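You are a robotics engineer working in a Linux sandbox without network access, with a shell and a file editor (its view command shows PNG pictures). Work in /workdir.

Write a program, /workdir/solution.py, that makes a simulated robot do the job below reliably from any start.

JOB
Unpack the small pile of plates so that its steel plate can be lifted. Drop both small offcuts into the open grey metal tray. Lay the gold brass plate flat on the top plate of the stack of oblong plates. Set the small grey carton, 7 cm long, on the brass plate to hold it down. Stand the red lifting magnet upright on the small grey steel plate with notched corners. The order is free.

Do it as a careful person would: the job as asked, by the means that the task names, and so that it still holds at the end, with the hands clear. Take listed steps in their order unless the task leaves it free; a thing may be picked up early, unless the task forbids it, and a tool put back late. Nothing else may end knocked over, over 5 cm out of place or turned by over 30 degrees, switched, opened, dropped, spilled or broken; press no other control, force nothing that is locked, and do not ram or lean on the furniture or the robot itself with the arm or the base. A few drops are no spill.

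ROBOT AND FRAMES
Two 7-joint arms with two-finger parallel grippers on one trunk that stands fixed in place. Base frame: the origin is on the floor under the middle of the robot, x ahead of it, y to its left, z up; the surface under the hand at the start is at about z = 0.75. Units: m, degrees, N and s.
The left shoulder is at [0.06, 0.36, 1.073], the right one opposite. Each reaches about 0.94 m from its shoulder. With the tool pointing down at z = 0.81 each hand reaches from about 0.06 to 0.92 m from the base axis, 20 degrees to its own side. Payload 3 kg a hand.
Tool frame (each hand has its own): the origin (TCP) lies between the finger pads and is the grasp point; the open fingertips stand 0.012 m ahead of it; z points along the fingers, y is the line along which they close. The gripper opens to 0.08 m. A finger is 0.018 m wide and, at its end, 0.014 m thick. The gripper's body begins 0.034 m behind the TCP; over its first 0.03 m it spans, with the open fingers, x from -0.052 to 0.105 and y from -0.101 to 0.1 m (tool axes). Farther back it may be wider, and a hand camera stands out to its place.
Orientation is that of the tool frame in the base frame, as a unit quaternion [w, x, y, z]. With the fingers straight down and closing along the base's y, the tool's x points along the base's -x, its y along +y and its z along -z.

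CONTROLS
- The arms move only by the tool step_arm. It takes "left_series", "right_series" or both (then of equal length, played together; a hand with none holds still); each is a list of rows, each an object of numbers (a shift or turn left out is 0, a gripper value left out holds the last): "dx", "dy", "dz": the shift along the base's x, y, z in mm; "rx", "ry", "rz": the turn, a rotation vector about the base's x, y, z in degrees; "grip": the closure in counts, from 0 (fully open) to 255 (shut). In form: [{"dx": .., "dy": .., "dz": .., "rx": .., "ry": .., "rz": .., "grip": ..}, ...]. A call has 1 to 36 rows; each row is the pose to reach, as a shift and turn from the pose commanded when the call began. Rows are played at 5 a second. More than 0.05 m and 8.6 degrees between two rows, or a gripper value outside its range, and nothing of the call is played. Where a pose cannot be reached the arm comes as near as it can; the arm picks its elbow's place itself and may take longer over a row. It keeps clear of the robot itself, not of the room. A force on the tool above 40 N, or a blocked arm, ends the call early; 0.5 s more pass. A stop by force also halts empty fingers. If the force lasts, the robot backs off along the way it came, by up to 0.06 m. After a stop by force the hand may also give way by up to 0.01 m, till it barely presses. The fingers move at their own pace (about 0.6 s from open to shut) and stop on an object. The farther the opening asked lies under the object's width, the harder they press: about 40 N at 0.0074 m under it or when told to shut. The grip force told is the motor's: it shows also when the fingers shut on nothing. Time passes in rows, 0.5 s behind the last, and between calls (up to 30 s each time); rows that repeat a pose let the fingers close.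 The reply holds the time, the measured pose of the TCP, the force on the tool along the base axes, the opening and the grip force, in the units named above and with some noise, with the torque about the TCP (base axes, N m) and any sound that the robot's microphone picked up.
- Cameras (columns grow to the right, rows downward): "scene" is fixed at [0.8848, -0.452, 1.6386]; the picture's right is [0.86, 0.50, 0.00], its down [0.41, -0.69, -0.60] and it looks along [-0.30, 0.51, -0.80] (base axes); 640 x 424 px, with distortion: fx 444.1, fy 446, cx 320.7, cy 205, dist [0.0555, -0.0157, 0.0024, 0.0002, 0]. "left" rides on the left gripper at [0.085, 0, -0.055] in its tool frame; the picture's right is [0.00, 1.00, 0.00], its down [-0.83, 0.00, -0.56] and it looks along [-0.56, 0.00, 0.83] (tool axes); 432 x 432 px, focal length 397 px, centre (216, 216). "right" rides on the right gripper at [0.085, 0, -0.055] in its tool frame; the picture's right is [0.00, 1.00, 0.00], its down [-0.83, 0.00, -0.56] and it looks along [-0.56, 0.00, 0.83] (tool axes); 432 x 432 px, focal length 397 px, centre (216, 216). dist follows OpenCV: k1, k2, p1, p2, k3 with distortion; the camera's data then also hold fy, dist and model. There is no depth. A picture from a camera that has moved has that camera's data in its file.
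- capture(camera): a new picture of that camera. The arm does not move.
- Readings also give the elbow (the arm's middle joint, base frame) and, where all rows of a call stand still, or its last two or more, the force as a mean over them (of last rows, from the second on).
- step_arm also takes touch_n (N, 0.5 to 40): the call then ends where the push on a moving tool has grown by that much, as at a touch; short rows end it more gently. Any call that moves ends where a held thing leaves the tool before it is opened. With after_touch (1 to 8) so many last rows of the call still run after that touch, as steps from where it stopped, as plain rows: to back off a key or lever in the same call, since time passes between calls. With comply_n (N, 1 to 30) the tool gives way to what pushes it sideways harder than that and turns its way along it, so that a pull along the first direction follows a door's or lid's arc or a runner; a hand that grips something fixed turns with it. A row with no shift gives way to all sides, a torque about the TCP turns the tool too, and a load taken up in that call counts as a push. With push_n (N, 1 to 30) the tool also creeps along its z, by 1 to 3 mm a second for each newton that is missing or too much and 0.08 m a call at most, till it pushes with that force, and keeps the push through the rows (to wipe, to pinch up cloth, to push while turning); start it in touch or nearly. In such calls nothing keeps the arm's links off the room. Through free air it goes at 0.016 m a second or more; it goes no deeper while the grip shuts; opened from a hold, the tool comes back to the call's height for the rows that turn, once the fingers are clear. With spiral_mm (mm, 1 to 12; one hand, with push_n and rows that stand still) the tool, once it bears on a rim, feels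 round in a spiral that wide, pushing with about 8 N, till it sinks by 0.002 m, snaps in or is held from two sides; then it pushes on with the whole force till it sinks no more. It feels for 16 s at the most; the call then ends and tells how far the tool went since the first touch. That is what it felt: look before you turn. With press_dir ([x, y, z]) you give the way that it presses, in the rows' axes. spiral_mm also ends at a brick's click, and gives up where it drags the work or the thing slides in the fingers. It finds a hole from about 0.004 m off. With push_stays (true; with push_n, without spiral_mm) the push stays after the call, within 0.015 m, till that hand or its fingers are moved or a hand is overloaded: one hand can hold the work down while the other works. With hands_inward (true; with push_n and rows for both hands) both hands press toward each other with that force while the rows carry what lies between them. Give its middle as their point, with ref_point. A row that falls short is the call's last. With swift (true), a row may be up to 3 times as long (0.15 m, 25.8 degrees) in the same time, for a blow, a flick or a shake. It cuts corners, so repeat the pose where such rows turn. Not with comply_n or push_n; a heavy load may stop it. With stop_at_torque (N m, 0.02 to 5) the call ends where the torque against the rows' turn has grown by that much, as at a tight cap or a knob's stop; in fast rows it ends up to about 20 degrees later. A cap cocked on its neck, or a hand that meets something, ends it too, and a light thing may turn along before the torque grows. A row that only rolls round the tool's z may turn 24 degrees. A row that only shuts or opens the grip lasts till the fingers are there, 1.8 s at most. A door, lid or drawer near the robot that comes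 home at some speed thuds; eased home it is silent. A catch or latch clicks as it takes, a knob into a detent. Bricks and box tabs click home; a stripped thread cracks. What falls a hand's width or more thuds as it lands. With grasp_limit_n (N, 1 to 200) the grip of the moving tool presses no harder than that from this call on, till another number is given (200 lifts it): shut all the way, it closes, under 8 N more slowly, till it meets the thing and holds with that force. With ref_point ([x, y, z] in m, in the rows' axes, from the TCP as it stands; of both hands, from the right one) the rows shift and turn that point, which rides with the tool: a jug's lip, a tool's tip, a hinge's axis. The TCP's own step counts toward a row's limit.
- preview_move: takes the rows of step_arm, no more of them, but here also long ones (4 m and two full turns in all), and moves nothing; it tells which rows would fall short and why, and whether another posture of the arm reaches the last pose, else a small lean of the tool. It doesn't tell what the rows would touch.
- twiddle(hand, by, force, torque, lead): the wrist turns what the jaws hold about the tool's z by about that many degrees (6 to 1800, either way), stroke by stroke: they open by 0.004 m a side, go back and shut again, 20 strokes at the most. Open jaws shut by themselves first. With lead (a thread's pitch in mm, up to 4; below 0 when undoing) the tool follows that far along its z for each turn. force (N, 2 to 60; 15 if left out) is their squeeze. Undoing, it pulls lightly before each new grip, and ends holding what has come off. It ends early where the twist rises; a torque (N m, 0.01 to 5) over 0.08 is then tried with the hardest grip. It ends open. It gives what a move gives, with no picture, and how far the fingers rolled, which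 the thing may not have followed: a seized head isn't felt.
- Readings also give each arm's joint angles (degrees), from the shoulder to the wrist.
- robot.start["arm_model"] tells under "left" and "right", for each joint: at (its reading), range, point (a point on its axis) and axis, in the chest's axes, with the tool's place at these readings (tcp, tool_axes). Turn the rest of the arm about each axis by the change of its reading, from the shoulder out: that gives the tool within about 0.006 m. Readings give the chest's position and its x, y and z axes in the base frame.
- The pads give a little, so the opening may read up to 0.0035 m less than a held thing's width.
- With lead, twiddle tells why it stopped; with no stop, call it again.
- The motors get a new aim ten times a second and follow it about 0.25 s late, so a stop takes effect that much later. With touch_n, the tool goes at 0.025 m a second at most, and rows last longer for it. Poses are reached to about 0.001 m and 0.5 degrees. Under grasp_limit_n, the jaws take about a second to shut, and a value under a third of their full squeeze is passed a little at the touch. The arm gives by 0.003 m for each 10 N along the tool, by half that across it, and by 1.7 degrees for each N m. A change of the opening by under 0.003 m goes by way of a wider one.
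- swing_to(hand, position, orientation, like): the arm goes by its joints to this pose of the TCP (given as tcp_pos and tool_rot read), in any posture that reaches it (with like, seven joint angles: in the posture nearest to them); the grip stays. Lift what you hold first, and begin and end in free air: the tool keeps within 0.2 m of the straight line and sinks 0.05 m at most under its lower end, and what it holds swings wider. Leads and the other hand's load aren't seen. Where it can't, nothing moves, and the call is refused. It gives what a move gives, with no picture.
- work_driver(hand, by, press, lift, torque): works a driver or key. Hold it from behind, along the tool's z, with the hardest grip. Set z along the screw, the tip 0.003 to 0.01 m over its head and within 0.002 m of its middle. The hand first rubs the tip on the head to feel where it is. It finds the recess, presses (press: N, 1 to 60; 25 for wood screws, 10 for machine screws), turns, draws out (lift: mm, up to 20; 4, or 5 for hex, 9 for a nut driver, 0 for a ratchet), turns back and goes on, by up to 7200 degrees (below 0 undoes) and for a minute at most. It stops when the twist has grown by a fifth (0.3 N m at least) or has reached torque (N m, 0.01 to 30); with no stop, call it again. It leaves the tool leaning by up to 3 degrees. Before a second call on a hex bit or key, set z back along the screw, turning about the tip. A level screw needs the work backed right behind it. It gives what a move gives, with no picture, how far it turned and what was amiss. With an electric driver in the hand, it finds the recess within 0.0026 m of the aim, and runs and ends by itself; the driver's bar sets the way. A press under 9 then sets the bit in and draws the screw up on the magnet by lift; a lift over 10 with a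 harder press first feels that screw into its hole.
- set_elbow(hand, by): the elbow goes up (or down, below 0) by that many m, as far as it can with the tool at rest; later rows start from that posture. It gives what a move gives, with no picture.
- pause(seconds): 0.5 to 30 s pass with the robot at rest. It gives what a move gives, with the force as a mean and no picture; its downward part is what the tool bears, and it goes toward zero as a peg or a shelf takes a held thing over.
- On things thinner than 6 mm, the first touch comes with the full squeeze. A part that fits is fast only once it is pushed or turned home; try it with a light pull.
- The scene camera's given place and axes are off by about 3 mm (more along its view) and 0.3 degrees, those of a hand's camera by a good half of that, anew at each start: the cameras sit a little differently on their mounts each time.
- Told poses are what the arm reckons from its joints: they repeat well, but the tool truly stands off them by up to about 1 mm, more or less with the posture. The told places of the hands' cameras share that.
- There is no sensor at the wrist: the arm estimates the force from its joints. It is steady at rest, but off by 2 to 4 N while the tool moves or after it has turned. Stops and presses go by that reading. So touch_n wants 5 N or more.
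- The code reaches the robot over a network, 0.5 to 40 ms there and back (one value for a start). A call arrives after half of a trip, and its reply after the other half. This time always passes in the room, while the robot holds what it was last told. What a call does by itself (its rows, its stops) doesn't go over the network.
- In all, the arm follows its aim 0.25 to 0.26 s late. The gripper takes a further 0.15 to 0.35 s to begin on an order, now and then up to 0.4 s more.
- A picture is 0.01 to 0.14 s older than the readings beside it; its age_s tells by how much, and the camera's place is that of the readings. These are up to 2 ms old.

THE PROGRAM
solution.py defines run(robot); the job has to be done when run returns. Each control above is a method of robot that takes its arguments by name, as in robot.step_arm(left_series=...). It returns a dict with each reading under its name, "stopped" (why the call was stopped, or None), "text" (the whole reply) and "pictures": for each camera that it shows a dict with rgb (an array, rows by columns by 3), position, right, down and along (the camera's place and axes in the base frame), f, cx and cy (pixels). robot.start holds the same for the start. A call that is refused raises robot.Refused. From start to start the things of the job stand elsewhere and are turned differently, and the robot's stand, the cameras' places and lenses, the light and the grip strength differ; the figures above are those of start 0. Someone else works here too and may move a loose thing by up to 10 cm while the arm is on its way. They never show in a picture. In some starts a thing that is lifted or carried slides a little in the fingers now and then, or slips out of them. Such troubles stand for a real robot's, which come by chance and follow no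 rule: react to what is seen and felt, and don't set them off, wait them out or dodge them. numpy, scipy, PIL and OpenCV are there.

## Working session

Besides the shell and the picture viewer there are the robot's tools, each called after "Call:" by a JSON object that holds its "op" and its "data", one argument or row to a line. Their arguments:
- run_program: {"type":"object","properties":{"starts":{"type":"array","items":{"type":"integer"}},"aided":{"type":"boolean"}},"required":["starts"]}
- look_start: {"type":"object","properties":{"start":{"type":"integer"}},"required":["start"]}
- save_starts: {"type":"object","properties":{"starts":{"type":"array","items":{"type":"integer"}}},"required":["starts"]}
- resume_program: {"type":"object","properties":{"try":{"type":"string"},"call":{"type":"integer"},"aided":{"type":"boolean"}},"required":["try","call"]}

Start 0 reads:
clock: 0.0
left_tcp_pos: [0.605, 0.2158, 1.136]
left_tool_rot: [0.0, -0.001, 1.0, 0.0]
left_ft_force: [0.0, 0.0, 0.0]
left_moment: [0.0, 0.0, 0.0]
left_finger_gap: 0.0801
left_finger_force: 0.1
left_joint angles: [10.5, 0.6, 4.4, 108.2, -0.1, 71.3, 15.0]
left_elbow: [0.1431, 0.338, 1.3881]
right_tcp_pos: [0.5023, -0.175, 1.1386]
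right_tool_rot: [0.0, 0.0, 1.0, 0.0]
right_ft_force: [0.0, 0.0, 0.0]
right_moment: [0.0, 0.0, 0.0]
right_finger_gap: 0.0801
right_finger_force: 0.1
right_joint angles: [13.3, -14.4, 8.6, 124.2, 2.3, 70.0, 20.9]
right_elbow: [0.0579, -0.348, 1.3992]
chest position: [0.0001, 0.0003, 1.073]
chest axes: [[1.0, -0.0002, 0.0], [0.0002, 1.0, 0.0], [0.0, 0.0, 1.0]]
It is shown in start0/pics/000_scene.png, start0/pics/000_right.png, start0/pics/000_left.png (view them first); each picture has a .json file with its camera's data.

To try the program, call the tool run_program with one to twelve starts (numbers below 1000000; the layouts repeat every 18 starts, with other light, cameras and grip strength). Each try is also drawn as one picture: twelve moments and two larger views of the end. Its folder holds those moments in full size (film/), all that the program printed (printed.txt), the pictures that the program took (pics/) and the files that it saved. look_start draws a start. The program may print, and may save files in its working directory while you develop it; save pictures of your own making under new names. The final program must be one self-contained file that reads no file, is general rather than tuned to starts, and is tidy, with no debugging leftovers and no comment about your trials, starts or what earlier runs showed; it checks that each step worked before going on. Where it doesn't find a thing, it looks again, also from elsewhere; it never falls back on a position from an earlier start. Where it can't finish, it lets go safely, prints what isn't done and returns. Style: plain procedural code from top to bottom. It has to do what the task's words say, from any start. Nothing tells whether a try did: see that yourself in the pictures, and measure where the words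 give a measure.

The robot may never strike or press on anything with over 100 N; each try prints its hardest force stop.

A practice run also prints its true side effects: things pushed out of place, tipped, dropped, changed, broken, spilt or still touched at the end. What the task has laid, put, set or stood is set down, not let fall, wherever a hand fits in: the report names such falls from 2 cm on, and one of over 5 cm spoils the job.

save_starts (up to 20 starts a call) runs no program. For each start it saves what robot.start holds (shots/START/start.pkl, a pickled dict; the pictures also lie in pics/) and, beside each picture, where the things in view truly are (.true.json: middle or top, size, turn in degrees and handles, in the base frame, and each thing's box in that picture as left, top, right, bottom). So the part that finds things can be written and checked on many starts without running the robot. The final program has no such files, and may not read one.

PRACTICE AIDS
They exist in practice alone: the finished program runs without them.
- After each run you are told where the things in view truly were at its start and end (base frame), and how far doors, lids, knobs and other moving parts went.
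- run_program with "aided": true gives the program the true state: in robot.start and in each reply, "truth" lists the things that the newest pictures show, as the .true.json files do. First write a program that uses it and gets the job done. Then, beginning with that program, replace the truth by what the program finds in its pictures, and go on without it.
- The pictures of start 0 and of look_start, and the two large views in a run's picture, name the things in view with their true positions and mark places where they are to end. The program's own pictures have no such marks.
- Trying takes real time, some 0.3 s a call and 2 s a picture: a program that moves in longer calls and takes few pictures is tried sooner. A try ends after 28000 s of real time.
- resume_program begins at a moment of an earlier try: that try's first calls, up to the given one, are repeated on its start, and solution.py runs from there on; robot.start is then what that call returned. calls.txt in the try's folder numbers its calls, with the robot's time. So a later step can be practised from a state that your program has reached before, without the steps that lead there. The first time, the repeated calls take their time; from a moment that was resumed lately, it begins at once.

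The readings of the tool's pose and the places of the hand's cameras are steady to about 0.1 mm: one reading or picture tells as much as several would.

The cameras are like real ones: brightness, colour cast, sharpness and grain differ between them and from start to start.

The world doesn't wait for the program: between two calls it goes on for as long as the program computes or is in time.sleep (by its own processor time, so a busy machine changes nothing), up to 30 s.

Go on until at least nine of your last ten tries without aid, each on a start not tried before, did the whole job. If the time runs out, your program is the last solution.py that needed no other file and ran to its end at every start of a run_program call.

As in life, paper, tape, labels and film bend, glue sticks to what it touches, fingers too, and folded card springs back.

```bash
cd /workdir; ls -laR . | head -50; cat start0/pics/*.json; nproc; free -g; python3 -c "import cv2, scipy, numpy; print(cv2.__version__, scipy.__version__, numpy.__version__)"
```

```text
.:
total 16
drwxr-xr-x  4 agent agent 4096 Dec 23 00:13 .
drwxr-xr-x 22 root  root  4096 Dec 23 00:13 ..
drwxr-xr-x  2 agent agent 4096 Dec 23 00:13 pics
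drwxr-xr-x  3 agent agent 4096 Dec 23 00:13 start0

./pics:
total 8
drwxr-xr-x 2 agent agent 4096 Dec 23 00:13 .
drwxr-xr-x 4 agent agent 4096 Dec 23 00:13 ..

./start0:
total 12
drwxr-xr-x 3 agent agent 4096 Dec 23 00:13 .
drwxr-xr-x 4 agent agent 4096 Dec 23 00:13 ..
drwxr-xr-x 2 agent agent 4096 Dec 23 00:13 pics

./start0/pics:
total 876
drwxr-xr-x 2 agent agent   4096 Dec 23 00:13 .
drwxr-xr-x 3 agent agent   4096 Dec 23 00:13 ..
-rw-r--r-- 1 agent agent    197 Jan  1  1970 000_left.json
-rw-r--r-- 1 agent agent 230804 Jan  1  1970 000_left.png
-rw-r--r-- 1 agent agent    198 Jan  1  1970 000_right.json
-rw-r--r-- 1 agent agent 291969 Jan  1  1970 000_right.png
-rw-r--r-- 1 agent agent    275 Jan  1  1970 000_scene.json
-rw-r--r-- 1 agent agent 346501 Jan  1  1970 000_scene.png
{"position": [0.5194, 0.2156, 1.1918], "right": [-0.0008, 1.0, -0.0011], "down": [0.8272, 0.0012, 0.5619], "along": [0.5619, -0.0005, -0.8272], "f": 397.1, "cx": 216.0, "cy": 216.0, "age_s": 0.029}{"position": [0.4168, -0.1748, 1.1941], "right": [0.0017, 1.0, -0.0012], "down": [0.8269, -0.0008, 0.5624], "along": [0.5624, -0.0019, -0.8269], "f": 397.1, "cx": 216.0, "cy": 216.0, "age_s": 0.044}{"position": [0.8848, -0.452, 1.6386], "right": [0.8632, 0.5049, 0.0], "down": [0.4057, -0.6937, -0.5952], "along": [-0.3005, 0.5137, -0.8036], "f": 444.1, "cx": 320.7, "cy": 205.0, "fy": 446.0, "dist": [0.0555, -0.0157, 0.0024, 0.0002, 0], "model": "radial", "age_s": 0.073}2
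               total        used        free      shared  buff/cache   available
Mem:               3           0           3           0           0           3
Swap:              0           0           0
4.12.0 1.16.1 2.3.5
```

View /workdir/start0/pics/000_scene.png

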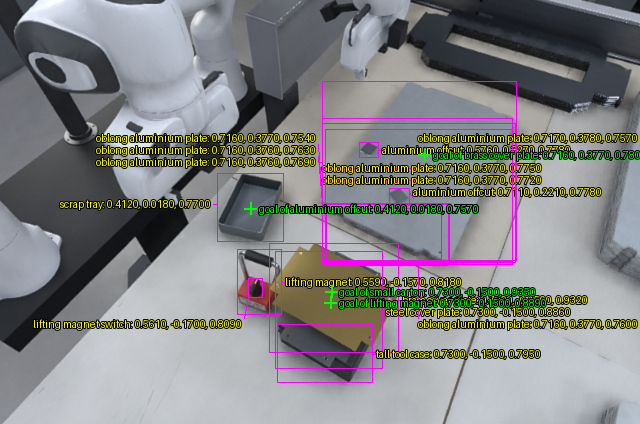

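View /workdir/start0/pics/000_right.png

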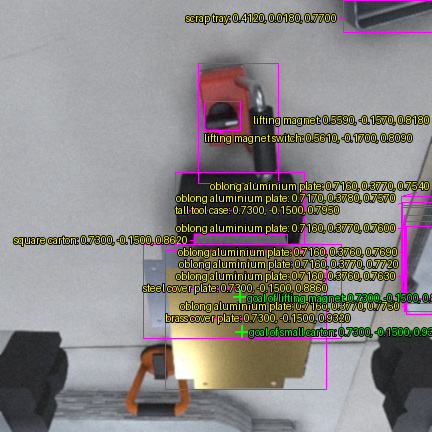

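View /workdir/start0/pics/000_left.png

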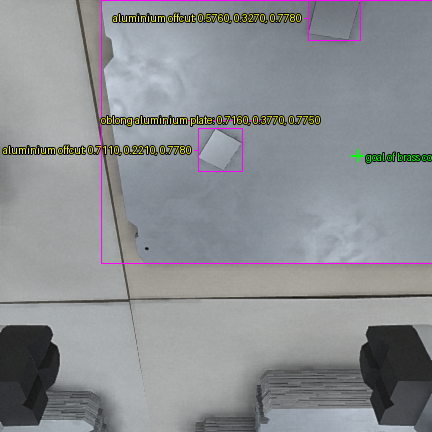

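Call:
{"op": "save_starts", "data": {
  "starts": [0,1,2,3,4,5,6,7,8,9,10,11,12,13,14,15,16,17]
}}

```text
shots/0: start.pkl, pics/000_scene.true.json, pics/000_right.true.json, pics/000_left.true.json
shots/1: start.pkl, pics/000_scene.true.json, pics/000_right.true.json, pics/000_left.true.json
shots/2: start.pkl, pics/000_scene.true.json, pics/000_right.true.json, pics/000_left.true.json
shots/3: start.pkl, pics/000_scene.true.json, pics/000_right.true.json, pics/000_left.true.json
shots/4: start.pkl, pics/000_scene.true.json, pics/000_right.true.json, pics/000_left.true.json
shots/5: start.pkl, pics/000_scene.true.json, pics/000_right.true.json, pics/000_left.true.json
shots/6: start.pkl, pics/000_scene.true.json, pics/000_right.true.json, pics/000_left.true.json
shots/7: start.pkl, pics/000_scene.true.json, pics/000_right.true.json, pics/000_left.true.json
shots/8: start.pkl, pics/000_scene.true.json, pics/000_right.true.json, pics/000_left.true.json
shots/9: start.pkl, pics/000_scene.true.json, pics/000_right.true.json, pics/000_left.true.json
shots/10: start.pkl, pics/000_scene.true.json, pics/000_right.true.json, pics/000_left.true.json
shots/11: start.pkl, pics/000_scene.true.json, pics/000_right.true.json, pics/000_left.true.json
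shots/12: start.pkl, pics/000_scene.true.json, pics/000_right.true.json, pics/000_left.true.json
shots/13: start.pkl, pics/000_scene.true.json, pics/000_right.true.json, pics/000_left.true.json
shots/14: start.pkl, pics/000_scene.true.json, pics/000_right.true.json, pics/000_left.true.json
shots/15: start.pkl, pics/000_scene.true.json, pics/000_right.true.json, pics/000_left.true.json
shots/16: start.pkl, pics/000_scene.true.json, pics/000_right.true.json, pics/000_left.true.json
shots/17: start.pkl, pics/000_scene.true.json, pics/000_right.true.json, pics/000_left.true.json
```

```bash
cd /workdir; ls -R shots/0; for c in scene right left; do echo $c; python3 -c "
import json
d=json.load(open('shots/0/pics/000_$c.true.json'))
print(type(d))
for t in (d if isinstance(d,list) else d.items()): print(t)
"; done; python3 -c "
import pickle
s=pickle.load(open('shots/0/start.pkl','rb'))
for k,v in s.items():
    if k!='pictures': print(k,':',v)
for k,v in s['pictures'].items(): print(k,{a:(b if a!='rgb' else b.shape) for a,b in v.items()})
"
```

```text
shots/0:
pics
start.pkl

shots/0/pics:
000_left.json
000_left.png
000_left.true.json
000_right.json
000_right.png
000_right.true.json
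000_scene.json
000_scene.png
000_scene.true.json
scene
<class 'dict'>
('time_s', 0.0)
('things', [{'name': 'aluminium offcut', 'centre': [0.576, 0.327, 0.778], 'size': [0.04, 0.034, 0.003], 'yaw': -98.0, 'tilt': 0, 'foot_top_z': [0.777, 0.78], 'box': [359, 142, 378, 157]}, {'name': 'scrap tray', 'centre': [0.412, 0.018, 0.77], 'size': [0.16, 0.11, 0.04], 'yaw': 105.0, 'tilt': 0, 'foot_top_z': [0.75, 0.79], 'box': [217, 173, 283, 241]}, {'name': 'aluminium offcut', 'centre': [0.711, 0.221, 0.778], 'size': [0.04, 0.034, 0.003], 'yaw': 150.0, 'tilt': 0, 'foot_top_z': [0.777, 0.78], 'box': [389, 188, 409, 205]}, {'name': 'brass cover plate', 'centre': [0.73, -0.15, 0.932], 'size': [0.2, 0.14, 0.001], 'yaw': 0.0, 'tilt': 0, 'foot_top_z': [0.931, 0.932], 'box': [269, 243, 398, 352]}, {'name': 'oblong aluminium plate', 'centre': [0.716, 0.377, 0.775], 'size': [0.548, 0.33, 0.003], 'yaw': -90.0, 'tilt': 0, 'foot_top_z': [0.774, 0.777], 'box': [322, 81, 516, 260]}, {'name': 'lifting magnet', 'centre': [0.559, -0.157, 0.818], 'size': [0.098, 0.064, 0.136], 'yaw': 9.0, 'tilt': 0, 'foot_top_z': [0.75, 0.885], 'handles': [[0.555, -0.135, 0.875]], 'box': [237, 249, 281, 314]}, {'name': 'steel cover plate', 'centre': [0.73, -0.15, 0.886], 'size': [0.2, 0.14, 0.002], 'yaw': -90.0, 'tilt': 0, 'foot_top_z': [0.885, 0.886], 'box': [275, 251, 382, 368]}, {'name': 'lifting magnet switch', 'centre': [0.561, -0.17, 0.809], 'handles': [[0.561, -0.17, 0.816]], 'moves': 'turns', 'axis': [0.0, 0.0, -1.0], 'pivot': [0.561, -0.17, 0.796], 'now': 0.0, 'shut_open': [0.0, 90.0], 'box': [248, 278, 262, 297]}, {'name': 'square carton', 'centre': [0.73, -0.15, 0.862], 'size': [0.1, 0.1, 0.045], 'yaw': -90.0, 'tilt': 0, 'foot_top_z': [0.84, 0.885]}, {'name': 'tall tool case', 'centre': [0.73, -0.15, 0.795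], 'size': [0.14, 0.16, 0.09], 'yaw': -90.0, 'tilt': 0, 'foot_top_z': [0.75, 0.84], 'box': [277, 324, 372, 382]}, {'name': 'oblong aluminium plate', 'centre': [0.716, 0.377, 0.772], 'size': [0.548, 0.33, 0.003], 'yaw': -90.0, 'tilt': 0, 'foot_top_z': [0.771, 0.774], 'box': [322, 118, 512, 261]}, {'name': 'oblong aluminium plate', 'centre': [0.716, 0.376, 0.769], 'size': [0.548, 0.33, 0.003], 'yaw': -90.0, 'tilt': 0, 'foot_top_z': [0.768, 0.771], 'box': [322, 123, 515, 262]}, {'name': 'oblong aluminium plate', 'centre': [0.716, 0.376, 0.763], 'size': [0.548, 0.33, 0.003], 'yaw': -90.0, 'tilt': 0, 'foot_top_z': [0.762, 0.765], 'box': [322, 203, 449, 263]}, {'name': 'oblong aluminium plate', 'centre': [0.716, 0.377, 0.76], 'size': [0.548, 0.33, 0.003], 'yaw': -90.0, 'tilt': 0, 'foot_top_z': [0.759, 0.762], 'box': [326, 208, 441, 263]}, {'name': 'oblong aluminium plate', 'centre': [0.717, 0.378, 0.757], 'size': [0.548, 0.33, 0.003], 'yaw': -90.0, 'tilt': 0, 'foot_top_z': [0.756, 0.759], 'box': [325, 129, 512, 264]}, {'name': 'oblong aluminium plate', 'centre': [0.716, 0.377, 0.754], 'size': [0.548, 0.33, 0.003], 'yaw': -90.0, 'tilt': 0, 'foot_top_z': [0.753, 0.756], 'box': [322, 204, 448, 265]}])
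right
<class 'dict'>
('time_s', 0.0)
('things', [{'name': 'aluminium offcut', 'centre': [0.576, 0.327, 0.778], 'size': [0.04, 0.034, 0.003], 'yaw': -98.0, 'tilt': 0, 'foot_top_z': [0.777, 0.78]}, {'name': 'scrap tray', 'centre': [0.412, 0.018, 0.77], 'size': [0.16, 0.11, 0.04], 'yaw': 105.0, 'tilt': 0, 'foot_top_z': [0.75, 0.79], 'box': [343, 0, 432, 32]}, {'name': 'aluminium offcut', 'centre': [0.711, 0.221, 0.778], 'size': [0.04, 0.034, 0.003], 'yaw': 150.0, 'tilt': 0, 'foot_top_z': [0.777, 0.78]}, {'name': 'brass cover plate', 'centre': [0.73, -0.15, 0.932], 'size': [0.2, 0.14, 0.001], 'yaw': 0.0, 'tilt': 0, 'foot_top_z': [0.931, 0.932], 'box': [165, 250, 326, 389]}, {'name': 'oblong aluminium plate', 'centre': [0.716, 0.377, 0.775], 'size': [0.548, 0.33, 0.003], 'yaw': -90.0, 'tilt': 0, 'foot_top_z': [0.774, 0.777], 'box': [406, 226, 432, 314]}, {'name': 'lifting magnet', 'centre': [0.559, -0.157, 0.818], 'size': [0.098, 0.064, 0.136], 'yaw': 9.0, 'tilt': 0, 'foot_top_z': [0.75, 0.885], 'handles': [[0.555, -0.135, 0.875]], 'box': [198, 63, 278, 183]}, {'name': 'steel cover plate', 'centre': [0.73, -0.15, 0.886], 'size': [0.2, 0.14, 0.002], 'yaw': -90.0, 'tilt': 0, 'foot_top_z': [0.885, 0.886], 'box': [143, 244, 341, 338]}, {'name': 'lifting magnet switch', 'centre': [0.561, -0.17, 0.809], 'handles': [[0.561, -0.17, 0.816]], 'moves': 'turns', 'axis': [0.0, 0.0, -1.0], 'pivot': [0.561, -0.17, 0.796], 'now': 0.0, 'shut_open': [0.0, 90.0], 'box': [204, 101, 240, 130]}, {'name': 'square carton', 'centre': [0.73, -0.15, 0.862], 'size': [0.1, 0.1, 0.045], 'yaw': -90.0, 'tilt': 0, 'foot_top_z': [0.84, 0.885], 'box': [194, 234, 287, 244]}, {'name': 'tall tool case', 'centre': [0.73, -0.15, 0.795], 'size': [0.14, 0.16, 0.09], 'yaw': -90.0, 'tilt': 0, 'foot_top_z': [0.75, 0.84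], 'box': [175, 172, 304, 244]}, {'name': 'oblong aluminium plate', 'centre': [0.716, 0.377, 0.772], 'size': [0.548, 0.33, 0.003], 'yaw': -90.0, 'tilt': 0, 'foot_top_z': [0.771, 0.774], 'box': [405, 221, 432, 311]}, {'name': 'oblong aluminium plate', 'centre': [0.716, 0.376, 0.769], 'size': [0.548, 0.33, 0.003], 'yaw': -90.0, 'tilt': 0, 'foot_top_z': [0.768, 0.771], 'box': [404, 215, 432, 311]}, {'name': 'oblong aluminium plate', 'centre': [0.716, 0.376, 0.763], 'size': [0.548, 0.33, 0.003], 'yaw': -90.0, 'tilt': 0, 'foot_top_z': [0.762, 0.765], 'box': [402, 207, 432, 303]}, {'name': 'oblong aluminium plate', 'centre': [0.716, 0.377, 0.76], 'size': [0.548, 0.33, 0.003], 'yaw': -90.0, 'tilt': 0, 'foot_top_z': [0.759, 0.762], 'box': [402, 205, 432, 299]}, {'name': 'oblong aluminium plate', 'centre': [0.717, 0.378, 0.757], 'size': [0.548, 0.33, 0.003], 'yaw': -90.0, 'tilt': 0, 'foot_top_z': [0.756, 0.759], 'box': [402, 202, 432, 298]}, {'name': 'oblong aluminium plate', 'centre': [0.716, 0.377, 0.754], 'size': [0.548, 0.33, 0.003], 'yaw': -90.0, 'tilt': 0, 'foot_top_z': [0.753, 0.756], 'box': [401, 196, 432, 298]}])
left
<class 'dict'>
('time_s', 0.0)
('things', [{'name': 'aluminium offcut', 'centre': [0.576, 0.327, 0.778], 'size': [0.04, 0.034, 0.003], 'yaw': -98.0, 'tilt': 0, 'foot_top_z': [0.777, 0.78], 'box': [308, 0, 360, 40]}, {'name': 'scrap tray', 'centre': [0.412, 0.018, 0.77], 'size': [0.16, 0.11, 0.04], 'yaw': 105.0, 'tilt': 0, 'foot_top_z': [0.75, 0.79]}, {'name': 'aluminium offcut', 'centre': [0.711, 0.221, 0.778], 'size': [0.04, 0.034, 0.003], 'yaw': 150.0, 'tilt': 0, 'foot_top_z': [0.777, 0.78], 'box': [198, 128, 242, 171]}, {'name': 'brass cover plate', 'centre': [0.73, -0.15, 0.932], 'size': [0.2, 0.14, 0.001], 'yaw': 0.0, 'tilt': 0, 'foot_top_z': [0.931, 0.932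]}, {'name': 'oblong aluminium plate', 'centre': [0.716, 0.377, 0.775], 'size': [0.548, 0.33, 0.003], 'yaw': -90.0, 'tilt': 0, 'foot_top_z': [0.774, 0.777], 'box': [101, 0, 432, 263]}, {'name': 'lifting magnet', 'centre': [0.559, -0.157, 0.818], 'size': [0.098, 0.064, 0.136], 'yaw': 9.0, 'tilt': 0, 'foot_top_z': [0.75, 0.885], 'handles': [[0.555, -0.135, 0.875]]}, {'name': 'steel cover plate', 'centre': [0.73, -0.15, 0.886], 'size': [0.2, 0.14, 0.002], 'yaw': -90.0, 'tilt': 0, 'foot_top_z': [0.885, 0.886]}, {'name': 'lifting magnet switch', 'centre': [0.561, -0.17, 0.809], 'handles': [[0.561, -0.17, 0.816]], 'moves': 'turns', 'axis': [0.0, 0.0, -1.0], 'pivot': [0.561, -0.17, 0.796], 'now': 0.0, 'shut_open': [0.0, 90.0]}, {'name': 'square carton', 'centre': [0.73, -0.15, 0.862], 'size': [0.1, 0.1, 0.045], 'yaw': -90.0, 'tilt': 0, 'foot_top_z': [0.84, 0.885]}, {'name': 'tall tool case', 'centre': [0.73, -0.15, 0.795], 'size': [0.14, 0.16, 0.09], 'yaw': -90.0, 'tilt': 0, 'foot_top_z': [0.75, 0.84]}, {'name': 'oblong aluminium plate', 'centre': [0.716, 0.377, 0.772], 'size': [0.548, 0.33, 0.003], 'yaw': -90.0, 'tilt': 0, 'foot_top_z': [0.771, 0.774]}, {'name': 'oblong aluminium plate', 'centre': [0.716, 0.376, 0.769], 'size': [0.548, 0.33, 0.003], 'yaw': -90.0, 'tilt': 0, 'foot_top_z': [0.768, 0.771]}, {'name': 'oblong aluminium plate', 'centre': [0.716, 0.376, 0.763], 'size': [0.548, 0.33, 0.003], 'yaw': -90.0, 'tilt': 0, 'foot_top_z': [0.762, 0.765]}, {'name': 'oblong aluminium plate', 'centre': [0.716, 0.377, 0.76], 'size': [0.548, 0.33, 0.003], 'yaw': -90.0, 'tilt': 0, 'foot_top_z': [0.759, 0.762]}, {'name': 'oblong aluminium plate', 'centre': [0.717, 0.378, 0.757], 'size': [0.548, 0.33, 0.003], 'yaw': -90.0, 'tilt': 0, 'foot_top_z': [0.756, 0.759]}, {'name': 'oblong aluminium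 plate', 'centre': [0.716, 0.377, 0.754], 'size': [0.548, 0.33, 0.003], 'yaw': -90.0, 'tilt': 0, 'foot_top_z': [0.753, 0.756]}])
stopped : None
text : clock: 0.0
left_tcp_pos: [0.605, 0.2158, 1.136]
left_tool_rot: [0.0, -0.001, 1.0, 0.0]
left_ft_force: [0.0, 0.0, 0.0]
left_moment: [0.0, 0.0, 0.0]
left_finger_gap: 0.0801
left_finger_force: 0.1
left_joint angles: [10.5, 0.6, 4.4, 108.2, -0.1, 71.3, 15.0]
left_elbow: [0.1431, 0.338, 1.3881]
right_tcp_pos: [0.5023, -0.175, 1.1386]
right_tool_rot: [0.0, 0.0, 1.0, 0.0]
right_ft_force: [0.0, 0.0, 0.0]
right_moment: [0.0, 0.0, 0.0]
right_finger_gap: 0.0801
right_finger_force: 0.1
right_joint angles: [13.3, -14.4, 8.6, 124.2, 2.3, 70.0, 20.9]
right_elbow: [0.0579, -0.348, 1.3992]
chest position: [0.0001, 0.0003, 1.073]
chest axes: [[1.0, -0.0002, 0.0], [0.0002, 1.0, 0.0], [0.0, 0.0, 1.0]]
clock : 0.0
left_tcp_pos : [0.605, 0.2158, 1.136]
left_tool_rot : [0.0, -0.001, 1.0, 0.0]
left_ft_force : [0.0, 0.0, 0.0]
left_moment : [0.0, 0.0, 0.0]
left_finger_gap : 0.0801
left_finger_force : 0.1
left_joint angles : [10.5, 0.6, 4.4, 108.2, -0.1, 71.3, 15.0]
left_elbow : [0.1431, 0.338, 1.3881]
right_tcp_pos : [0.5023, -0.175, 1.1386]
right_tool_rot : [0.0, 0.0, 1.0, 0.0]
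right_ft_force : [0.0, 0.0, 0.0]
right_moment : [0.0, 0.0, 0.0]
right_finger_gap : 0.0801
right_finger_force : 0.1
right_joint angles : [13.3, -14.4, 8.6, 124.2, 2.3, 70.0, 20.9]
right_elbow : [0.0579, -0.348, 1.3992]
chest position : [0.0001, 0.0003, 1.073]
chest axes : [[1.0, -0.0002, 0.0], [0.0002, 1.0, 0.0], [0.0, 0.0, 1.0]]
arm_model : {'left': {'at': [10.46, 0.57, 4.38, 108.17, -0.06, 71.29, 15.0], 'range': [[-164.0, 164.0], [-99.0, 99.0], [-164.0, 164.0], [6.0, 174.0], [-164.0, 164.0], [-33.0, 179.0], [-209.0, 119.0]], 'point': [[0.06, 0.36, 0.0], [0.06, 0.36, 0.0], [0.0631, 0.3594, 0.316], [0.1428, 0.3383, 0.3152], [0.52, 0.2383, 0.2699], [0.52, 0.2383, 0.2699], [0.605, 0.2158, 0.1629]], 'axis': [[0.0, 0.0, -1.0], [0.1816, 0.9834, 0.0], [-0.0098, 0.0018, -1.0], [0.2562, 0.9666, -0.0008], [-0.9153, 0.2428, 0.3213], [0.2565, 0.9666, 0.0002], [0.0005, -0.0003, 1.0]], 'slides': [False, False, False, False, False, False, False], 'tcp': [0.6049, 0.2158, 0.0629], 'tool_axes': [[-1.0, -0.0025, 0.0005], [-0.0025, 1.0, 0.0003], [-0.0005, 0.0003, -1.0]]}, 'right': {'at': [13.33, -14.36, 8.58, 124.2, 2.26, 70.01, 20.87], 'range': [[-164.0, 164.0], [-99.0, 99.0], [-164.0, 164.0], [6.0, 174.0], [-164.0, 164.0], [-33.0, 179.0], [-209.0, 119.0]], 'point': [[0.06, -0.36, 0.0], [0.06, -0.36, 0.0], [-0.0163, -0.3781, 0.3061], [0.0578, -0.3479, 0.3264], [0.4202, -0.2062, 0.2727], [0.4202, -0.2062, 0.2727], [0.5024, -0.1749, 0.1657]], 'axis': [[0.0, 0.0, 1.0], [-0.2306, 0.9731, 0.0], [-0.2414, -0.0572, 0.9687], [-0.3686, 0.9289, -0.037], [0.8782, 0.3349, -0.3416], [-0.3563, 0.9344, 0.0001], [0.0002, 0.0001, -1.0]], 'slides': [False, False, False, False, False, False, False], 'tcp': [0.5024, -0.1748, 0.0657], 'tool_axes': [[-1.0, -0.0001, -0.0002], [-0.0001, 1.0, 0.0001], [0.0002, 0.0001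, -1.0]]}}
scene {'position': array([ 0.8848, -0.452 ,  1.6386]), 'right': array([0.8632, 0.5049, 0.    ]), 'down': array([ 0.4057, -0.6937, -0.5952]), 'along': array([-0.3005,  0.5137, -0.8036]), 'f': 444.1, 'cx': 320.7, 'cy': 205.0, 'fy': 446.0, 'dist': array([ 0.0555, -0.0157,  0.0024,  0.0002,  0.    ]), 'model': 'radial', 'age_s': 0.073, 'rgb': (424, 640, 3)}
right {'position': array([ 0.4168, -0.1748,  1.1941]), 'right': array([ 0.0017,  1.    , -0.0012]), 'down': array([ 8.269e-01, -8.000e-04,  5.624e-01]), 'along': array([ 0.5624, -0.0019, -0.8269]), 'f': 397.1, 'cx': 216.0, 'cy': 216.0, 'age_s': 0.044, 'rgb': (432, 432, 3)}
left {'position': array([0.5194, 0.2156, 1.1918]), 'right': array([-8.0e-04,  1.0e+00, -1.1e-03]), 'down': array([0.8272, 0.0012, 0.5619]), 'along': array([ 5.619e-01, -5.000e-04, -8.272e-01]), 'f': 397.1, 'cx': 216.0, 'cy': 216.0, 'age_s': 0.029, 'rgb': (432, 432, 3)}
```

```bash
cd /workdir; mkdir -p dev; cat > dev/summ.py <<'E'
import json,pickle,numpy as np,cv2
for s in range(18):
    d=json.load(open(f'shots/{s}/pics/000_scene.true.json'))['things']
    st=pickle.load(open(f'shots/{s}/start.pkl','rb'))
    print('== start',s,'L',st['left_tcp_pos'],'R',st['right_tcp_pos'],'chest',st['chest position'],'cam',st['pictures']['scene']['position'],st['pictures']['scene']['along'],st['pictures']['scene']['f'],st['pictures']['scene']['rgb'].shape, st['pictures']['left']['f'])
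    ob=[t for t in d if t['name'].startswith('oblong')]
    top=max(ob,key=lambda t:t['centre'][2])
    for t in sorted(d,key=lambda t:t['name']):
        if t['name'].startswith('oblong') and t is not top: continue
        print('  ',t['name'],t['centre'],t.get('size'),t.get('yaw'),t.get('foot_top_z'),t.get('handles',''), len(ob) if t is top else '')
E
python3 dev/summ.py
python3 -c "
import pickle,cv2,numpy as np
for k in range(3):
    ims=[pickle.load(open(f'shots/{s}/start.pkl','rb'))['pictures']['scene']['rgb'][:,:,::-1] for s in range(6*k,6*k+6)]
    ims=[cv2.resize(i,(640,424)) for i in ims]
    cv2.imwrite(f'dev/m{k}.png',np.vstack([np.hstack(ims[i:i+2]) for i in (0,2,4)]))
"
```

```text
== start 0 L [0.605, 0.2158, 1.136] R [0.5023, -0.175, 1.1386] chest [0.0001, 0.0003, 1.073] cam [ 0.8848 -0.452   1.6386] [-0.3005  0.5137 -0.8036] 444.1 (424, 640, 3) 397.1
   aluminium offcut [0.576, 0.327, 0.778] [0.04, 0.034, 0.003] -98.0 [0.777, 0.78]  
   aluminium offcut [0.711, 0.221, 0.778] [0.04, 0.034, 0.003] 150.0 [0.777, 0.78]  
   brass cover plate [0.73, -0.15, 0.932] [0.2, 0.14, 0.001] 0.0 [0.931, 0.932]  
   lifting magnet [0.559, -0.157, 0.818] [0.098, 0.064, 0.136] 9.0 [0.75, 0.885] [[0.555, -0.135, 0.875]] 
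   lifting magnet switch [0.561, -0.17, 0.809] None None None [[0.561, -0.17, 0.816]] 
   oblong aluminium plate [0.716, 0.377, 0.775] [0.548, 0.33, 0.003] -90.0 [0.774, 0.777]  7
   scrap tray [0.412, 0.018, 0.77] [0.16, 0.11, 0.04] 105.0 [0.75, 0.79]  
   square carton [0.73, -0.15, 0.862] [0.1, 0.1, 0.045] -90.0 [0.84, 0.885]  
   steel cover plate [0.73, -0.15, 0.886] [0.2, 0.14, 0.002] -90.0 [0.885, 0.886]  
   tall tool case [0.73, -0.15, 0.795] [0.14, 0.16, 0.09] -90.0 [0.75, 0.84]  
== start 1 L [0.4671, 0.262, 1.1211] R [0.59, -0.2264, 1.1991] chest [-0.0, 0.0002, 1.073] cam [1.4759 0.2712 1.5013] [-0.8258 -0.1017 -0.5547] 527.7 (424, 640, 3) 397.1
   aluminium offcut [0.576, 0.196, 0.778] [0.04, 0.034, 0.003] -127.0 [0.777, 0.78]  
   aluminium offcut [0.781, 0.418, 0.778] [0.04, 0.034, 0.003] 74.0 [0.777, 0.78]  
   brass cover plate [0.73, -0.1, 0.932] [0.2, 0.14, 0.001] 0.0 [0.931, 0.932]  
   lifting magnet [0.555, -0.323, 0.818] [0.098, 0.064, 0.136] 119.0 [0.75, 0.885] [[0.536, -0.334, 0.875]] 
   lifting magnet switch [0.566, -0.317, 0.809] None None None [[0.566, -0.317, 0.816]] 
   oblong aluminium plate [0.716, 0.427, 0.775] [0.548, 0.33, 0.003] -90.0 [0.774, 0.777]  1
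   scrap tray [0.37, 0.164, 0.77] [0.16, 0.11, 0.04] 171.0 [0.75, 0.79]  
   square carton [0.73, -0.1, 0.862] [0.1, 0.1, 0.045] -90.0 [0.84, 0.885]  
   steel cover plate [0.73, -0.1, 0.886] [0.2, 0.14, 0.002] -90.0 [0.885, 0.886]  
   tall tool case [0.73, -0.1, 0.795] [0.14, 0.16, 0.09] -90.0 [0.75, 0.84]  
== start 2 L [0.6035, 0.1331, 1.2111] R [0.5963, -0.316, 1.2053] chest [0.0001, -0.0002, 1.0731] cam [ 1.3251 -0.377   2.1638] [-0.4951  0.2123 -0.8425] 575.7 (424, 640, 3) 397.1
   aluminium offcut [0.711, 0.129, 0.778] [0.04, 0.034, 0.003] -53.0 [0.777, 0.78]  
   aluminium offcut [0.814, 0.273, 0.778] [0.04, 0.034, 0.003] 46.0 [0.777, 0.78]  
   brass cover plate [0.73, -0.2, 0.932] [0.2, 0.14, 0.001] 0.0 [0.931, 0.932]  
   lifting magnet [0.467, -0.51, 0.818] [0.098, 0.064, 0.136] -25.0 [0.75, 0.885] [[0.476, -0.491, 0.875]] 
   oblong aluminium plate [0.715, 0.327, 0.775] [0.548, 0.33, 0.003] -90.0 [0.774, 0.777]  1
   scrap tray [0.44, -0.096, 0.77] [0.16, 0.11, 0.04] -156.0 [0.75, 0.79]  
   steel cover plate [0.73, -0.2, 0.886] [0.2, 0.14, 0.002] -90.0 [0.885, 0.886]  
   tall tool case [0.73, -0.2, 0.795] [0.14, 0.16, 0.09] -90.0 [0.75, 0.84]  
== start 3 L [0.609, 0.2629, 1.1377] R [0.4702, -0.2663, 1.1456] chest [-0.0003, 0.0, 1.0732] cam [ 1.0385 -0.2977  1.7199] [-0.4123  0.3105 -0.8565] 499.1 (424, 640, 3) 397.1
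   aluminium offcut [0.673, 0.224, 0.778] [0.04, 0.034, 0.003] 52.0 [0.777, 0.78]  
   aluminium offcut [0.786, 0.266, 0.778] [0.04, 0.034, 0.003] 33.0 [0.777, 0.78]  
   brass cover plate [0.73, -0.2, 0.932] [0.2, 0.14, 0.001] 0.0 [0.931, 0.932]  
   lifting magnet [0.351, -0.201, 0.818] [0.098, 0.064, 0.136] 47.0 [0.75, 0.885] [[0.335, -0.187, 0.875]] 
   lifting magnet switch [0.361, -0.21, 0.809] None None None [[0.361, -0.21, 0.816]] 
   oblong aluminium plate [0.715, 0.327, 0.775] [0.548, 0.33, 0.003] -90.0 [0.774, 0.777]  8
   scrap tray [0.393, -0.06, 0.77] [0.16, 0.11, 0.04] 173.0 [0.75, 0.79]  
   square carton [0.73, -0.2, 0.862] [0.1, 0.1, 0.045] -90.0 [0.84, 0.885]  
   steel cover plate [0.73, -0.2, 0.886] [0.2, 0.14, 0.002] -90.0 [0.885, 0.886]  
== start 4 L [0.5001, 0.195, 1.1514] R [0.564, -0.1957, 1.1756] chest [-0.0, 0.0001, 1.073] cam [0.9195 0.956  1.5064] [-0.3168 -0.7325 -0.6025] 394.8 (424, 640, 3) 397.1
   aluminium offcut [0.747, 0.133, 0.778] [0.04, 0.034, 0.003] -178.0 [0.777, 0.78]  
   aluminium offcut [0.575, 0.316, 0.778] [0.04, 0.034, 0.003] -128.0 [0.777, 0.78]  
   brass cover plate [0.73, -0.15, 0.932] [0.2, 0.14, 0.001] 0.0 [0.931, 0.932]  
   lifting magnet [0.472, -0.336, 0.818] [0.098, 0.064, 0.136] 60.0 [0.75, 0.885] [[0.453, -0.325, 0.875]] 
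   lifting magnet switch [0.483, -0.343, 0.809] None None None [[0.483, -0.343, 0.816]] 
   oblong aluminium plate [0.716, 0.377, 0.775] [0.548, 0.33, 0.003] -90.0 [0.774, 0.777]  1
   scrap tray [0.54, -0.043, 0.77] [0.16, 0.11, 0.04] -169.0 [0.75, 0.79]  
   small carton [0.73, -0.15, 0.909] [0.07, 0.06, 0.045] -90.0 [0.886, 0.931]  
   square carton [0.73, -0.15, 0.862] [0.1, 0.1, 0.045] -90.0 [0.84, 0.885]  
   steel cover plate [0.73, -0.15, 0.886] [0.2, 0.14, 0.002] -90.0 [0.885, 0.886]  
   tall tool case [0.73, -0.15, 0.795] [0.14, 0.16, 0.09] -90.0 [0.75, 0.84]  
== start 5 L [0.6246, 0.2827, 1.1107] R [0.5921, -0.2731, 1.2031] chest [0.0001, 0.0, 1.073] cam [1.3615 0.6466 1.5372] [-0.7375 -0.402  -0.5427] 575.5 (424, 640, 3) 397.1
   aluminium offcut [0.67, 0.224, 0.778] [0.04, 0.034, 0.003] -176.0 [0.777, 0.78]  
   aluminium offcut [0.574, 0.337, 0.778] [0.04, 0.034, 0.003] -113.0 [0.777, 0.78]  
   brass cover plate [0.73, -0.1, 0.932] [0.2, 0.14, 0.001] 0.0 [0.931, 0.932]  
   lifting magnet [0.498, -0.393, 0.818] [0.098, 0.064, 0.136] -168.0 [0.75, 0.885] [[0.502, -0.414, 0.875]] 
   oblong aluminium plate [0.715, 0.427, 0.775] [0.548, 0.33, 0.003] -90.0 [0.774, 0.777]  9
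   scrap tray [0.455, -0.077, 0.77] [0.16, 0.11, 0.04] 171.0 [0.75, 0.79]  
   small carton [0.73, -0.1, 0.909] [0.07, 0.06, 0.045] -90.0 [0.886, 0.931]  
   steel cover plate [0.73, -0.1, 0.886] [0.2, 0.14, 0.002] -90.0 [0.885, 0.886]  
== start 6 L [0.6647, 0.2006, 1.1861] R [0.6261, -0.2927, 1.1966] chest [-0.0002, -0.0, 1.073] cam [1.0832 0.6316 1.7355] [-0.4169 -0.4971 -0.761 ] 426.3 (424, 640, 3) 397.1
   aluminium offcut [0.801, 0.236, 0.778] [0.04, 0.034, 0.003] 104.0 [0.777, 0.78]  
   aluminium offcut [0.85, 0.196, 0.778] [0.04, 0.034, 0.003] -80.0 [0.777, 0.78]  
   brass cover plate [0.78, -0.2, 0.932] [0.2, 0.14, 0.001] 0.0 [0.931, 0.932]  
   lifting magnet [0.456, -0.272, 0.818] [0.098, 0.064, 0.136] -175.0 [0.75, 0.885] [[0.458, -0.294, 0.875]] 
   lifting magnet switch [0.455, -0.259, 0.809] None None None [[0.455, -0.259, 0.816]] 
   oblong aluminium plate [0.766, 0.327, 0.775] [0.548, 0.33, 0.003] -90.0 [0.774, 0.777]  3
   scrap tray [0.538, -0.127, 0.77] [0.16, 0.11, 0.04] 83.0 [0.75, 0.79]  
   small carton [0.78, -0.2, 0.909] [0.07, 0.06, 0.045] -90.0 [0.886, 0.931]  
   steel cover plate [0.78, -0.2, 0.886] [0.2, 0.14, 0.002] -90.0 [0.885, 0.886]  
   tall tool case [0.78, -0.2, 0.795] [0.14, 0.16, 0.09] -90.0 [0.75, 0.84]  
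== start 7 L [0.4738, 0.3147, 1.1435] R [0.545, -0.1116, 1.181] chest [-0.0002, 0.0001, 1.073] cam [0.7617 1.0306 1.5219] [-0.1701 -0.7549 -0.6334] 363.5 (424, 640, 3) 397.1
   aluminium offcut [0.792, 0.261, 0.778] [0.04, 0.034, 0.003] 16.0 [0.777, 0.78]  
   aluminium offcut [0.689, 0.28, 0.778] [0.04, 0.034, 0.003] 72.0 [0.777, 0.78]  
   brass cover plate [0.73, -0.1, 0.932] [0.2, 0.14, 0.001] 0.0 [0.931, 0.932]  
   lifting magnet [0.398, -0.181, 0.818] [0.098, 0.064, 0.136] 145.0 [0.75, 0.885] [[0.386, -0.199, 0.875]] 
   lifting magnet switch [0.406, -0.17, 0.809] None None None [[0.406, -0.17, 0.816]] 
   oblong aluminium plate [0.716, 0.427, 0.775] [0.548, 0.33, 0.003] -90.0 [0.774, 0.777]  1
   scrap tray [0.378, 0.215, 0.77] [0.16, 0.11, 0.04] 159.0 [0.75, 0.79]  
   small carton [0.73, -0.1, 0.909] [0.07, 0.06, 0.045] -90.0 [0.886, 0.931]  
   square carton [0.73, -0.1, 0.862] [0.1, 0.1, 0.045] -90.0 [0.84, 0.885]  
   steel cover plate [0.73, -0.1, 0.886] [0.2, 0.14, 0.002] -90.0 [0.885, 0.886]  
   tall tool case [0.73, -0.1, 0.795] [0.14, 0.16, 0.09] -90.0 [0.75, 0.84]  
== start 8 L [0.5409, 0.2093, 1.1532] R [0.5016, -0.2323, 1.1593] chest [0.0, 0.0, 1.0731] cam [1.3377 0.3712 1.6909] [-0.6634 -0.2489 -0.7056] 556.0 (424, 640, 3) 397.1
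   aluminium offcut [0.618, 0.113, 0.778] [0.04, 0.034, 0.003] 107.0 [0.777, 0.78]  
   aluminium offcut [0.809, 0.182, 0.778] [0.04, 0.034, 0.003] -113.0 [0.777, 0.78]  
   brass cover plate [0.78, -0.2, 0.932] [0.2, 0.14, 0.001] 0.0 [0.931, 0.932]  
   lifting magnet [0.611, -0.38, 0.818] [0.098, 0.064, 0.136] -133.0 [0.75, 0.885] [[0.627, -0.395, 0.875]] 
   lifting magnet switch [0.601, -0.371, 0.809] None None None [[0.601, -0.371, 0.816]] 
   oblong aluminium plate [0.766, 0.327, 0.775] [0.548, 0.33, 0.003] -90.0 [0.774, 0.777]  1
   scrap tray [0.469, 0.001, 0.77] [0.16, 0.11, 0.04] -85.0 [0.75, 0.79]  
   square carton [0.78, -0.2, 0.862] [0.1, 0.1, 0.045] -90.0 [0.84, 0.885]  
   steel cover plate [0.78, -0.2, 0.886] [0.2, 0.14, 0.002] -90.0 [0.885, 0.886]  
== start 9 L [0.4867, 0.1945, 1.1155] R [0.6145, -0.3118, 1.1702] chest [0.0001, -0.0, 1.073] cam [1.4514 0.1549 1.6499] [-0.7316 -0.0345 -0.6809] 568.8 (424, 640, 3) 397.1
   aluminium offcut [0.742, 0.167, 0.778] [0.04, 0.034, 0.003] 46.0 [0.777, 0.78]  
   aluminium offcut [0.816, 0.401, 0.778] [0.04, 0.034, 0.003] -64.0 [0.777, 0.78]  
   brass cover plate [0.78, -0.15, 0.932] [0.2, 0.14, 0.001] 0.0 [0.931, 0.932]  
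   lifting magnet [0.549, -0.337, 0.818] [0.098, 0.064, 0.136] -178.0 [0.75, 0.885] [[0.55, -0.359, 0.875]] 
   lifting magnet switch [0.549, -0.324, 0.809] None None None [[0.549, -0.324, 0.816]] 
   oblong aluminium plate [0.766, 0.377, 0.775] [0.548, 0.33, 0.003] -90.0 [0.774, 0.777]  1
   scrap tray [0.483, -0.088, 0.77] [0.16, 0.11, 0.04] -93.0 [0.75, 0.79]  
   square carton [0.78, -0.15, 0.862] [0.1, 0.1, 0.045] -90.0 [0.84, 0.885]  
   steel cover plate [0.78, -0.15, 0.886] [0.2, 0.14, 0.002] -90.0 [0.885, 0.886]  
   tall tool case [0.78, -0.15, 0.795] [0.14, 0.16, 0.09] -90.0 [0.75, 0.84]  
== start 10 L [0.5775, 0.2626, 1.1126] R [0.4998, -0.2836, 1.1311] chest [0.0, -0.0001, 1.073] cam [ 0.7517 -0.6578  1.5186] [-0.1536  0.7059 -0.6915] 488.0 (424, 640, 3) 397.1
   aluminium offcut [0.718, 0.168, 0.778] [0.04, 0.034, 0.003] 0.0 [0.777, 0.78]  
   aluminium offcut [0.842, 0.314, 0.778] [0.04, 0.034, 0.003] 7.0 [0.777, 0.78]  
   brass cover plate [0.78, -0.2, 0.932] [0.2, 0.14, 0.001] 0.0 [0.931, 0.932]  
   lifting magnet [0.439, -0.249, 0.818] [0.098, 0.064, 0.136] 5.0 [0.75, 0.885] [[0.437, -0.227, 0.875]] 
   lifting magnet switch [0.44, -0.262, 0.809] None None None [[0.44, -0.262, 0.816]] 
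   oblong aluminium plate [0.765, 0.327, 0.775] [0.548, 0.33, 0.003] -90.0 [0.774, 0.777]  8
   scrap tray [0.59, -0.198, 0.77] [0.16, 0.11, 0.04] 92.0 [0.75, 0.79]  
   square carton [0.78, -0.2, 0.862] [0.1, 0.1, 0.045] -90.0 [0.84, 0.885]  
   steel cover plate [0.78, -0.2, 0.886] [0.2, 0.14, 0.002] -90.0 [0.885, 0.886]  
== start 11 L [0.466, 0.2308, 1.1359] R [0.5231, -0.1769, 1.2116] chest [0.0, -0.0, 1.0727] cam [1.0358 0.985  1.4858] [-0.4249 -0.7142 -0.5562] 421.0 (424, 640, 3) 397.1
   aluminium offcut [0.675, 0.214, 0.778] [0.04, 0.034, 0.003] 75.0 [0.777, 0.78]  
   aluminium offcut [0.618, 0.264, 0.778] [0.04, 0.034, 0.003] 123.0 [0.777, 0.78]  
   brass cover plate [0.73, -0.1, 0.932] [0.2, 0.14, 0.001] 0.0 [0.931, 0.932]  
   lifting magnet [0.346, -0.161, 0.818] [0.098, 0.064, 0.136] -14.0 [0.75, 0.885] [[0.351, -0.14, 0.875]] 
   lifting magnet switch [0.343, -0.174, 0.809] None None None [[0.343, -0.174, 0.816]] 
   oblong aluminium plate [0.716, 0.427, 0.775] [0.548, 0.33, 0.003] -90.0 [0.774, 0.777]  1
   scrap tray [0.42, 0.014, 0.77] [0.16, 0.11, 0.04] 58.0 [0.75, 0.79]  
   small carton [0.73, -0.1, 0.909] [0.07, 0.06, 0.045] -90.0 [0.886, 0.931]  
   square carton [0.73, -0.1, 0.862] [0.1, 0.1, 0.045] -90.0 [0.84, 0.885]  
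   steel cover plate [0.73, -0.1, 0.886] [0.2, 0.14, 0.002] -90.0 [0.885, 0.886]  
== start 12 L [0.6646, 0.2132, 1.1485] R [0.4997, -0.1677, 1.1499] chest [-0.0001, 0.0, 1.0731] cam [ 1.0022 -0.4627  1.7776] [-0.4001  0.4169 -0.8162] 545.7 (424, 640, 3) 397.1
   aluminium offcut [0.674, 0.181, 0.778] [0.04, 0.034, 0.003] -13.0 [0.777, 0.78]  
   aluminium offcut [0.744, 0.449, 0.778] [0.04, 0.034, 0.003] -179.0 [0.777, 0.78]  
   brass cover plate [0.73, -0.15, 0.932] [0.2, 0.14, 0.001] 0.0 [0.931, 0.932]  
   lifting magnet [0.381, -0.403, 0.818] [0.098, 0.064, 0.136] 28.0 [0.75, 0.885] [[0.371, -0.384, 0.875]] 
   oblong aluminium plate [0.716, 0.377, 0.775] [0.548, 0.33, 0.003] -90.0 [0.774, 0.777]  8
   scrap tray [0.384, -0.061, 0.77] [0.16, 0.11, 0.04] 158.0 [0.75, 0.79]  
   square carton [0.73, -0.15, 0.862] [0.1, 0.1, 0.045] -90.0 [0.84, 0.885]  
   steel cover plate [0.73, -0.15, 0.886] [0.2, 0.14, 0.002] -90.0 [0.885, 0.886]  
   tall tool case [0.73, -0.15, 0.795] [0.14, 0.16, 0.09] -90.0 [0.75, 0.84]  
== start 13 L [0.5606, 0.3023, 1.17] R [0.5362, -0.1637, 1.2106] chest [0.0, -0.0001, 1.073] cam [ 0.8735 -0.4475  1.8584] [-0.2722  0.4023 -0.8741] 488.5 (424, 640, 3) 397.1
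   aluminium offcut [0.683, 0.323, 0.778] [0.04, 0.034, 0.003] 122.0 [0.777, 0.78]  
   aluminium offcut [0.767, 0.422, 0.778] [0.04, 0.034, 0.003] -120.0 [0.777, 0.78]  
   brass cover plate [0.78, -0.15, 0.932] [0.2, 0.14, 0.001] 0.0 [0.931, 0.932]  
   lifting magnet [0.427, -0.404, 0.818] [0.098, 0.064, 0.136] -165.0 [0.75, 0.885] [[0.433, -0.425, 0.875]] 
   oblong aluminium plate [0.766, 0.377, 0.775] [0.548, 0.33, 0.003] -90.0 [0.774, 0.777]  1
   scrap tray [0.418, 0.014, 0.77] [0.16, 0.11, 0.04] -14.0 [0.75, 0.79]  
   square carton [0.78, -0.15, 0.862] [0.1, 0.1, 0.045] -90.0 [0.84, 0.885]  
   steel cover plate [0.78, -0.15, 0.886] [0.2, 0.14, 0.002] -90.0 [0.885, 0.886]  
== start 14 L [0.6456, 0.2413, 1.1647] R [0.488, -0.206, 1.1164] chest [-0.0002, -0.0001, 1.0729] cam [ 1.1602 -0.6138  1.914 ] [-0.4251  0.4821 -0.766 ] 575.7 (424, 640, 3) 397.1
   aluminium offcut [0.8, 0.297, 0.778] [0.04, 0.034, 0.003] 152.0 [0.777, 0.78]  
   aluminium offcut [0.578, 0.262, 0.778] [0.04, 0.034, 0.003] 23.0 [0.777, 0.78]  
   brass cover plate [0.73, -0.15, 0.932] [0.2, 0.14, 0.001] 0.0 [0.931, 0.932]  
   lifting magnet [0.361, -0.231, 0.818] [0.098, 0.064, 0.136] 180.0 [0.75, 0.885] [[0.361, -0.253, 0.875]] 
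   lifting magnet switch [0.361, -0.218, 0.809] None None None [[0.361, -0.218, 0.816]] 
   oblong aluminium plate [0.716, 0.377, 0.775] [0.548, 0.33, 0.003] -90.0 [0.774, 0.777]  7
   scrap tray [0.422, -0.081, 0.77] [0.16, 0.11, 0.04] 57.0 [0.75, 0.79]  
   square carton [0.73, -0.15, 0.862] [0.1, 0.1, 0.045] -90.0 [0.84, 0.885]  
   steel cover plate [0.73, -0.15, 0.886] [0.2, 0.14, 0.002] -90.0 [0.885, 0.886]  
   tall tool case [0.73, -0.15, 0.795] [0.14, 0.16, 0.09] -90.0 [0.75, 0.84]  
== start 15 L [0.6302, 0.23, 1.1365] R [0.6337, -0.2842, 1.1313] chest [0.0001, 0.0001, 1.073] cam [1.4129 0.8997 1.685 ] [-0.6063 -0.5721 -0.5524] 575.7 (424, 640, 3) 397.1
   aluminium offcut [0.728, 0.219, 0.778] [0.04, 0.034, 0.003] -97.0 [0.777, 0.78]  
   aluminium offcut [0.601, 0.286, 0.778] [0.04, 0.034, 0.003] -69.0 [0.777, 0.78]  
   brass cover plate [0.73, -0.2, 0.932] [0.2, 0.14, 0.001] 0.0 [0.931, 0.932]  
   lifting magnet [0.552, -0.263, 0.818] [0.098, 0.064, 0.136] 134.0 [0.75, 0.885] [[0.536, -0.278, 0.875]] 
   lifting magnet switch [0.562, -0.254, 0.809] None None None [[0.562, -0.254, 0.816]] 
   oblong aluminium plate [0.716, 0.327, 0.775] [0.548, 0.33, 0.003] -90.0 [0.774, 0.777]  6
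   scrap tray [0.387, -0.175, 0.77] [0.16, 0.11, 0.04] 69.0 [0.75, 0.79]  
   small carton [0.73, -0.2, 0.909] [0.07, 0.06, 0.045] -90.0 [0.886, 0.931]  
   square carton [0.73, -0.2, 0.862] [0.1, 0.1, 0.045] -90.0 [0.84, 0.885]  
   steel cover plate [0.73, -0.2, 0.886] [0.2, 0.14, 0.002] -90.0 [0.885, 0.886]  
   tall tool case [0.73, -0.2, 0.795] [0.14, 0.16, 0.09] -90.0 [0.75, 0.84]  
== start 16 L [0.4702, 0.2581, 1.1384] R [0.6078, -0.2516, 1.1988] chest [0.0001, -0.0001, 1.0731] cam [1.1956 0.3568 1.7439] [-0.5942 -0.1979 -0.7796] 535.3 (424, 640, 3) 397.1
   aluminium offcut [0.646, 0.291, 0.778] [0.04, 0.034, 0.003] -79.0 [0.777, 0.78]  
   aluminium offcut [0.678, 0.188, 0.778] [0.04, 0.034, 0.003] 111.0 [0.777, 0.78]  
   brass cover plate [0.73, -0.15, 0.932] [0.2, 0.14, 0.001] 0.0 [0.931, 0.932]  
   lifting magnet [0.357, -0.192, 0.818] [0.098, 0.064, 0.136] 59.0 [0.75, 0.885] [[0.338, -0.181, 0.875]] 
   oblong aluminium plate [0.716, 0.377, 0.775] [0.548, 0.33, 0.003] -90.0 [0.774, 0.777]  1
   scrap tray [0.394, 0.077, 0.77] [0.16, 0.11, 0.04] 175.0 [0.75, 0.79]  
   steel cover plate [0.73, -0.15, 0.886] [0.2, 0.14, 0.002] -90.0 [0.885, 0.886]  
   tall tool case [0.73, -0.15, 0.795] [0.14, 0.16, 0.09] -90.0 [0.75, 0.84]  
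== start 17 L [0.5194, 0.189, 1.2193] R [0.6006, -0.3099, 1.1895] chest [-0.0001, 0.0001, 1.0731] cam [ 0.7679 -0.7945  1.4994] [-0.1591  0.7901 -0.5919] 436.0 (424, 640, 3) 397.1
   aluminium offcut [0.854, 0.246, 0.778] [0.04, 0.034, 0.003] 33.0 [0.777, 0.78]  
   aluminium offcut [0.779, 0.379, 0.778] [0.04, 0.034, 0.003] 162.0 [0.777, 0.78]  
   brass cover plate [0.78, -0.2, 0.932] [0.2, 0.14, 0.001] 0.0 [0.931, 0.932]  
   lifting magnet [0.499, -0.373, 0.818] [0.098, 0.064, 0.136] -53.0 [0.75, 0.885] [[0.516, -0.36, 0.875]] 
   lifting magnet switch [0.488, -0.381, 0.809] None None None [[0.488, -0.381, 0.816]] 
   oblong aluminium plate [0.766, 0.327, 0.775] [0.548, 0.33, 0.003] -90.0 [0.774, 0.777]  1
   scrap tray [0.468, 0.149, 0.77] [0.16, 0.11, 0.04] 94.0 [0.75, 0.79]  
   small carton [0.78, -0.2, 0.909] [0.07, 0.06, 0.045] -90.0 [0.886, 0.931]  
   square carton [0.78, -0.2, 0.862] [0.1, 0.1, 0.045] -90.0 [0.84, 0.885]  
   steel cover plate [0.78, -0.2, 0.886] [0.2, 0.14, 0.002] -90.0 [0.885, 0.886]  
   tall tool case [0.78, -0.2, 0.795] [0.14, 0.16, 0.09] -90.0 [0.75, 0.84]  
```

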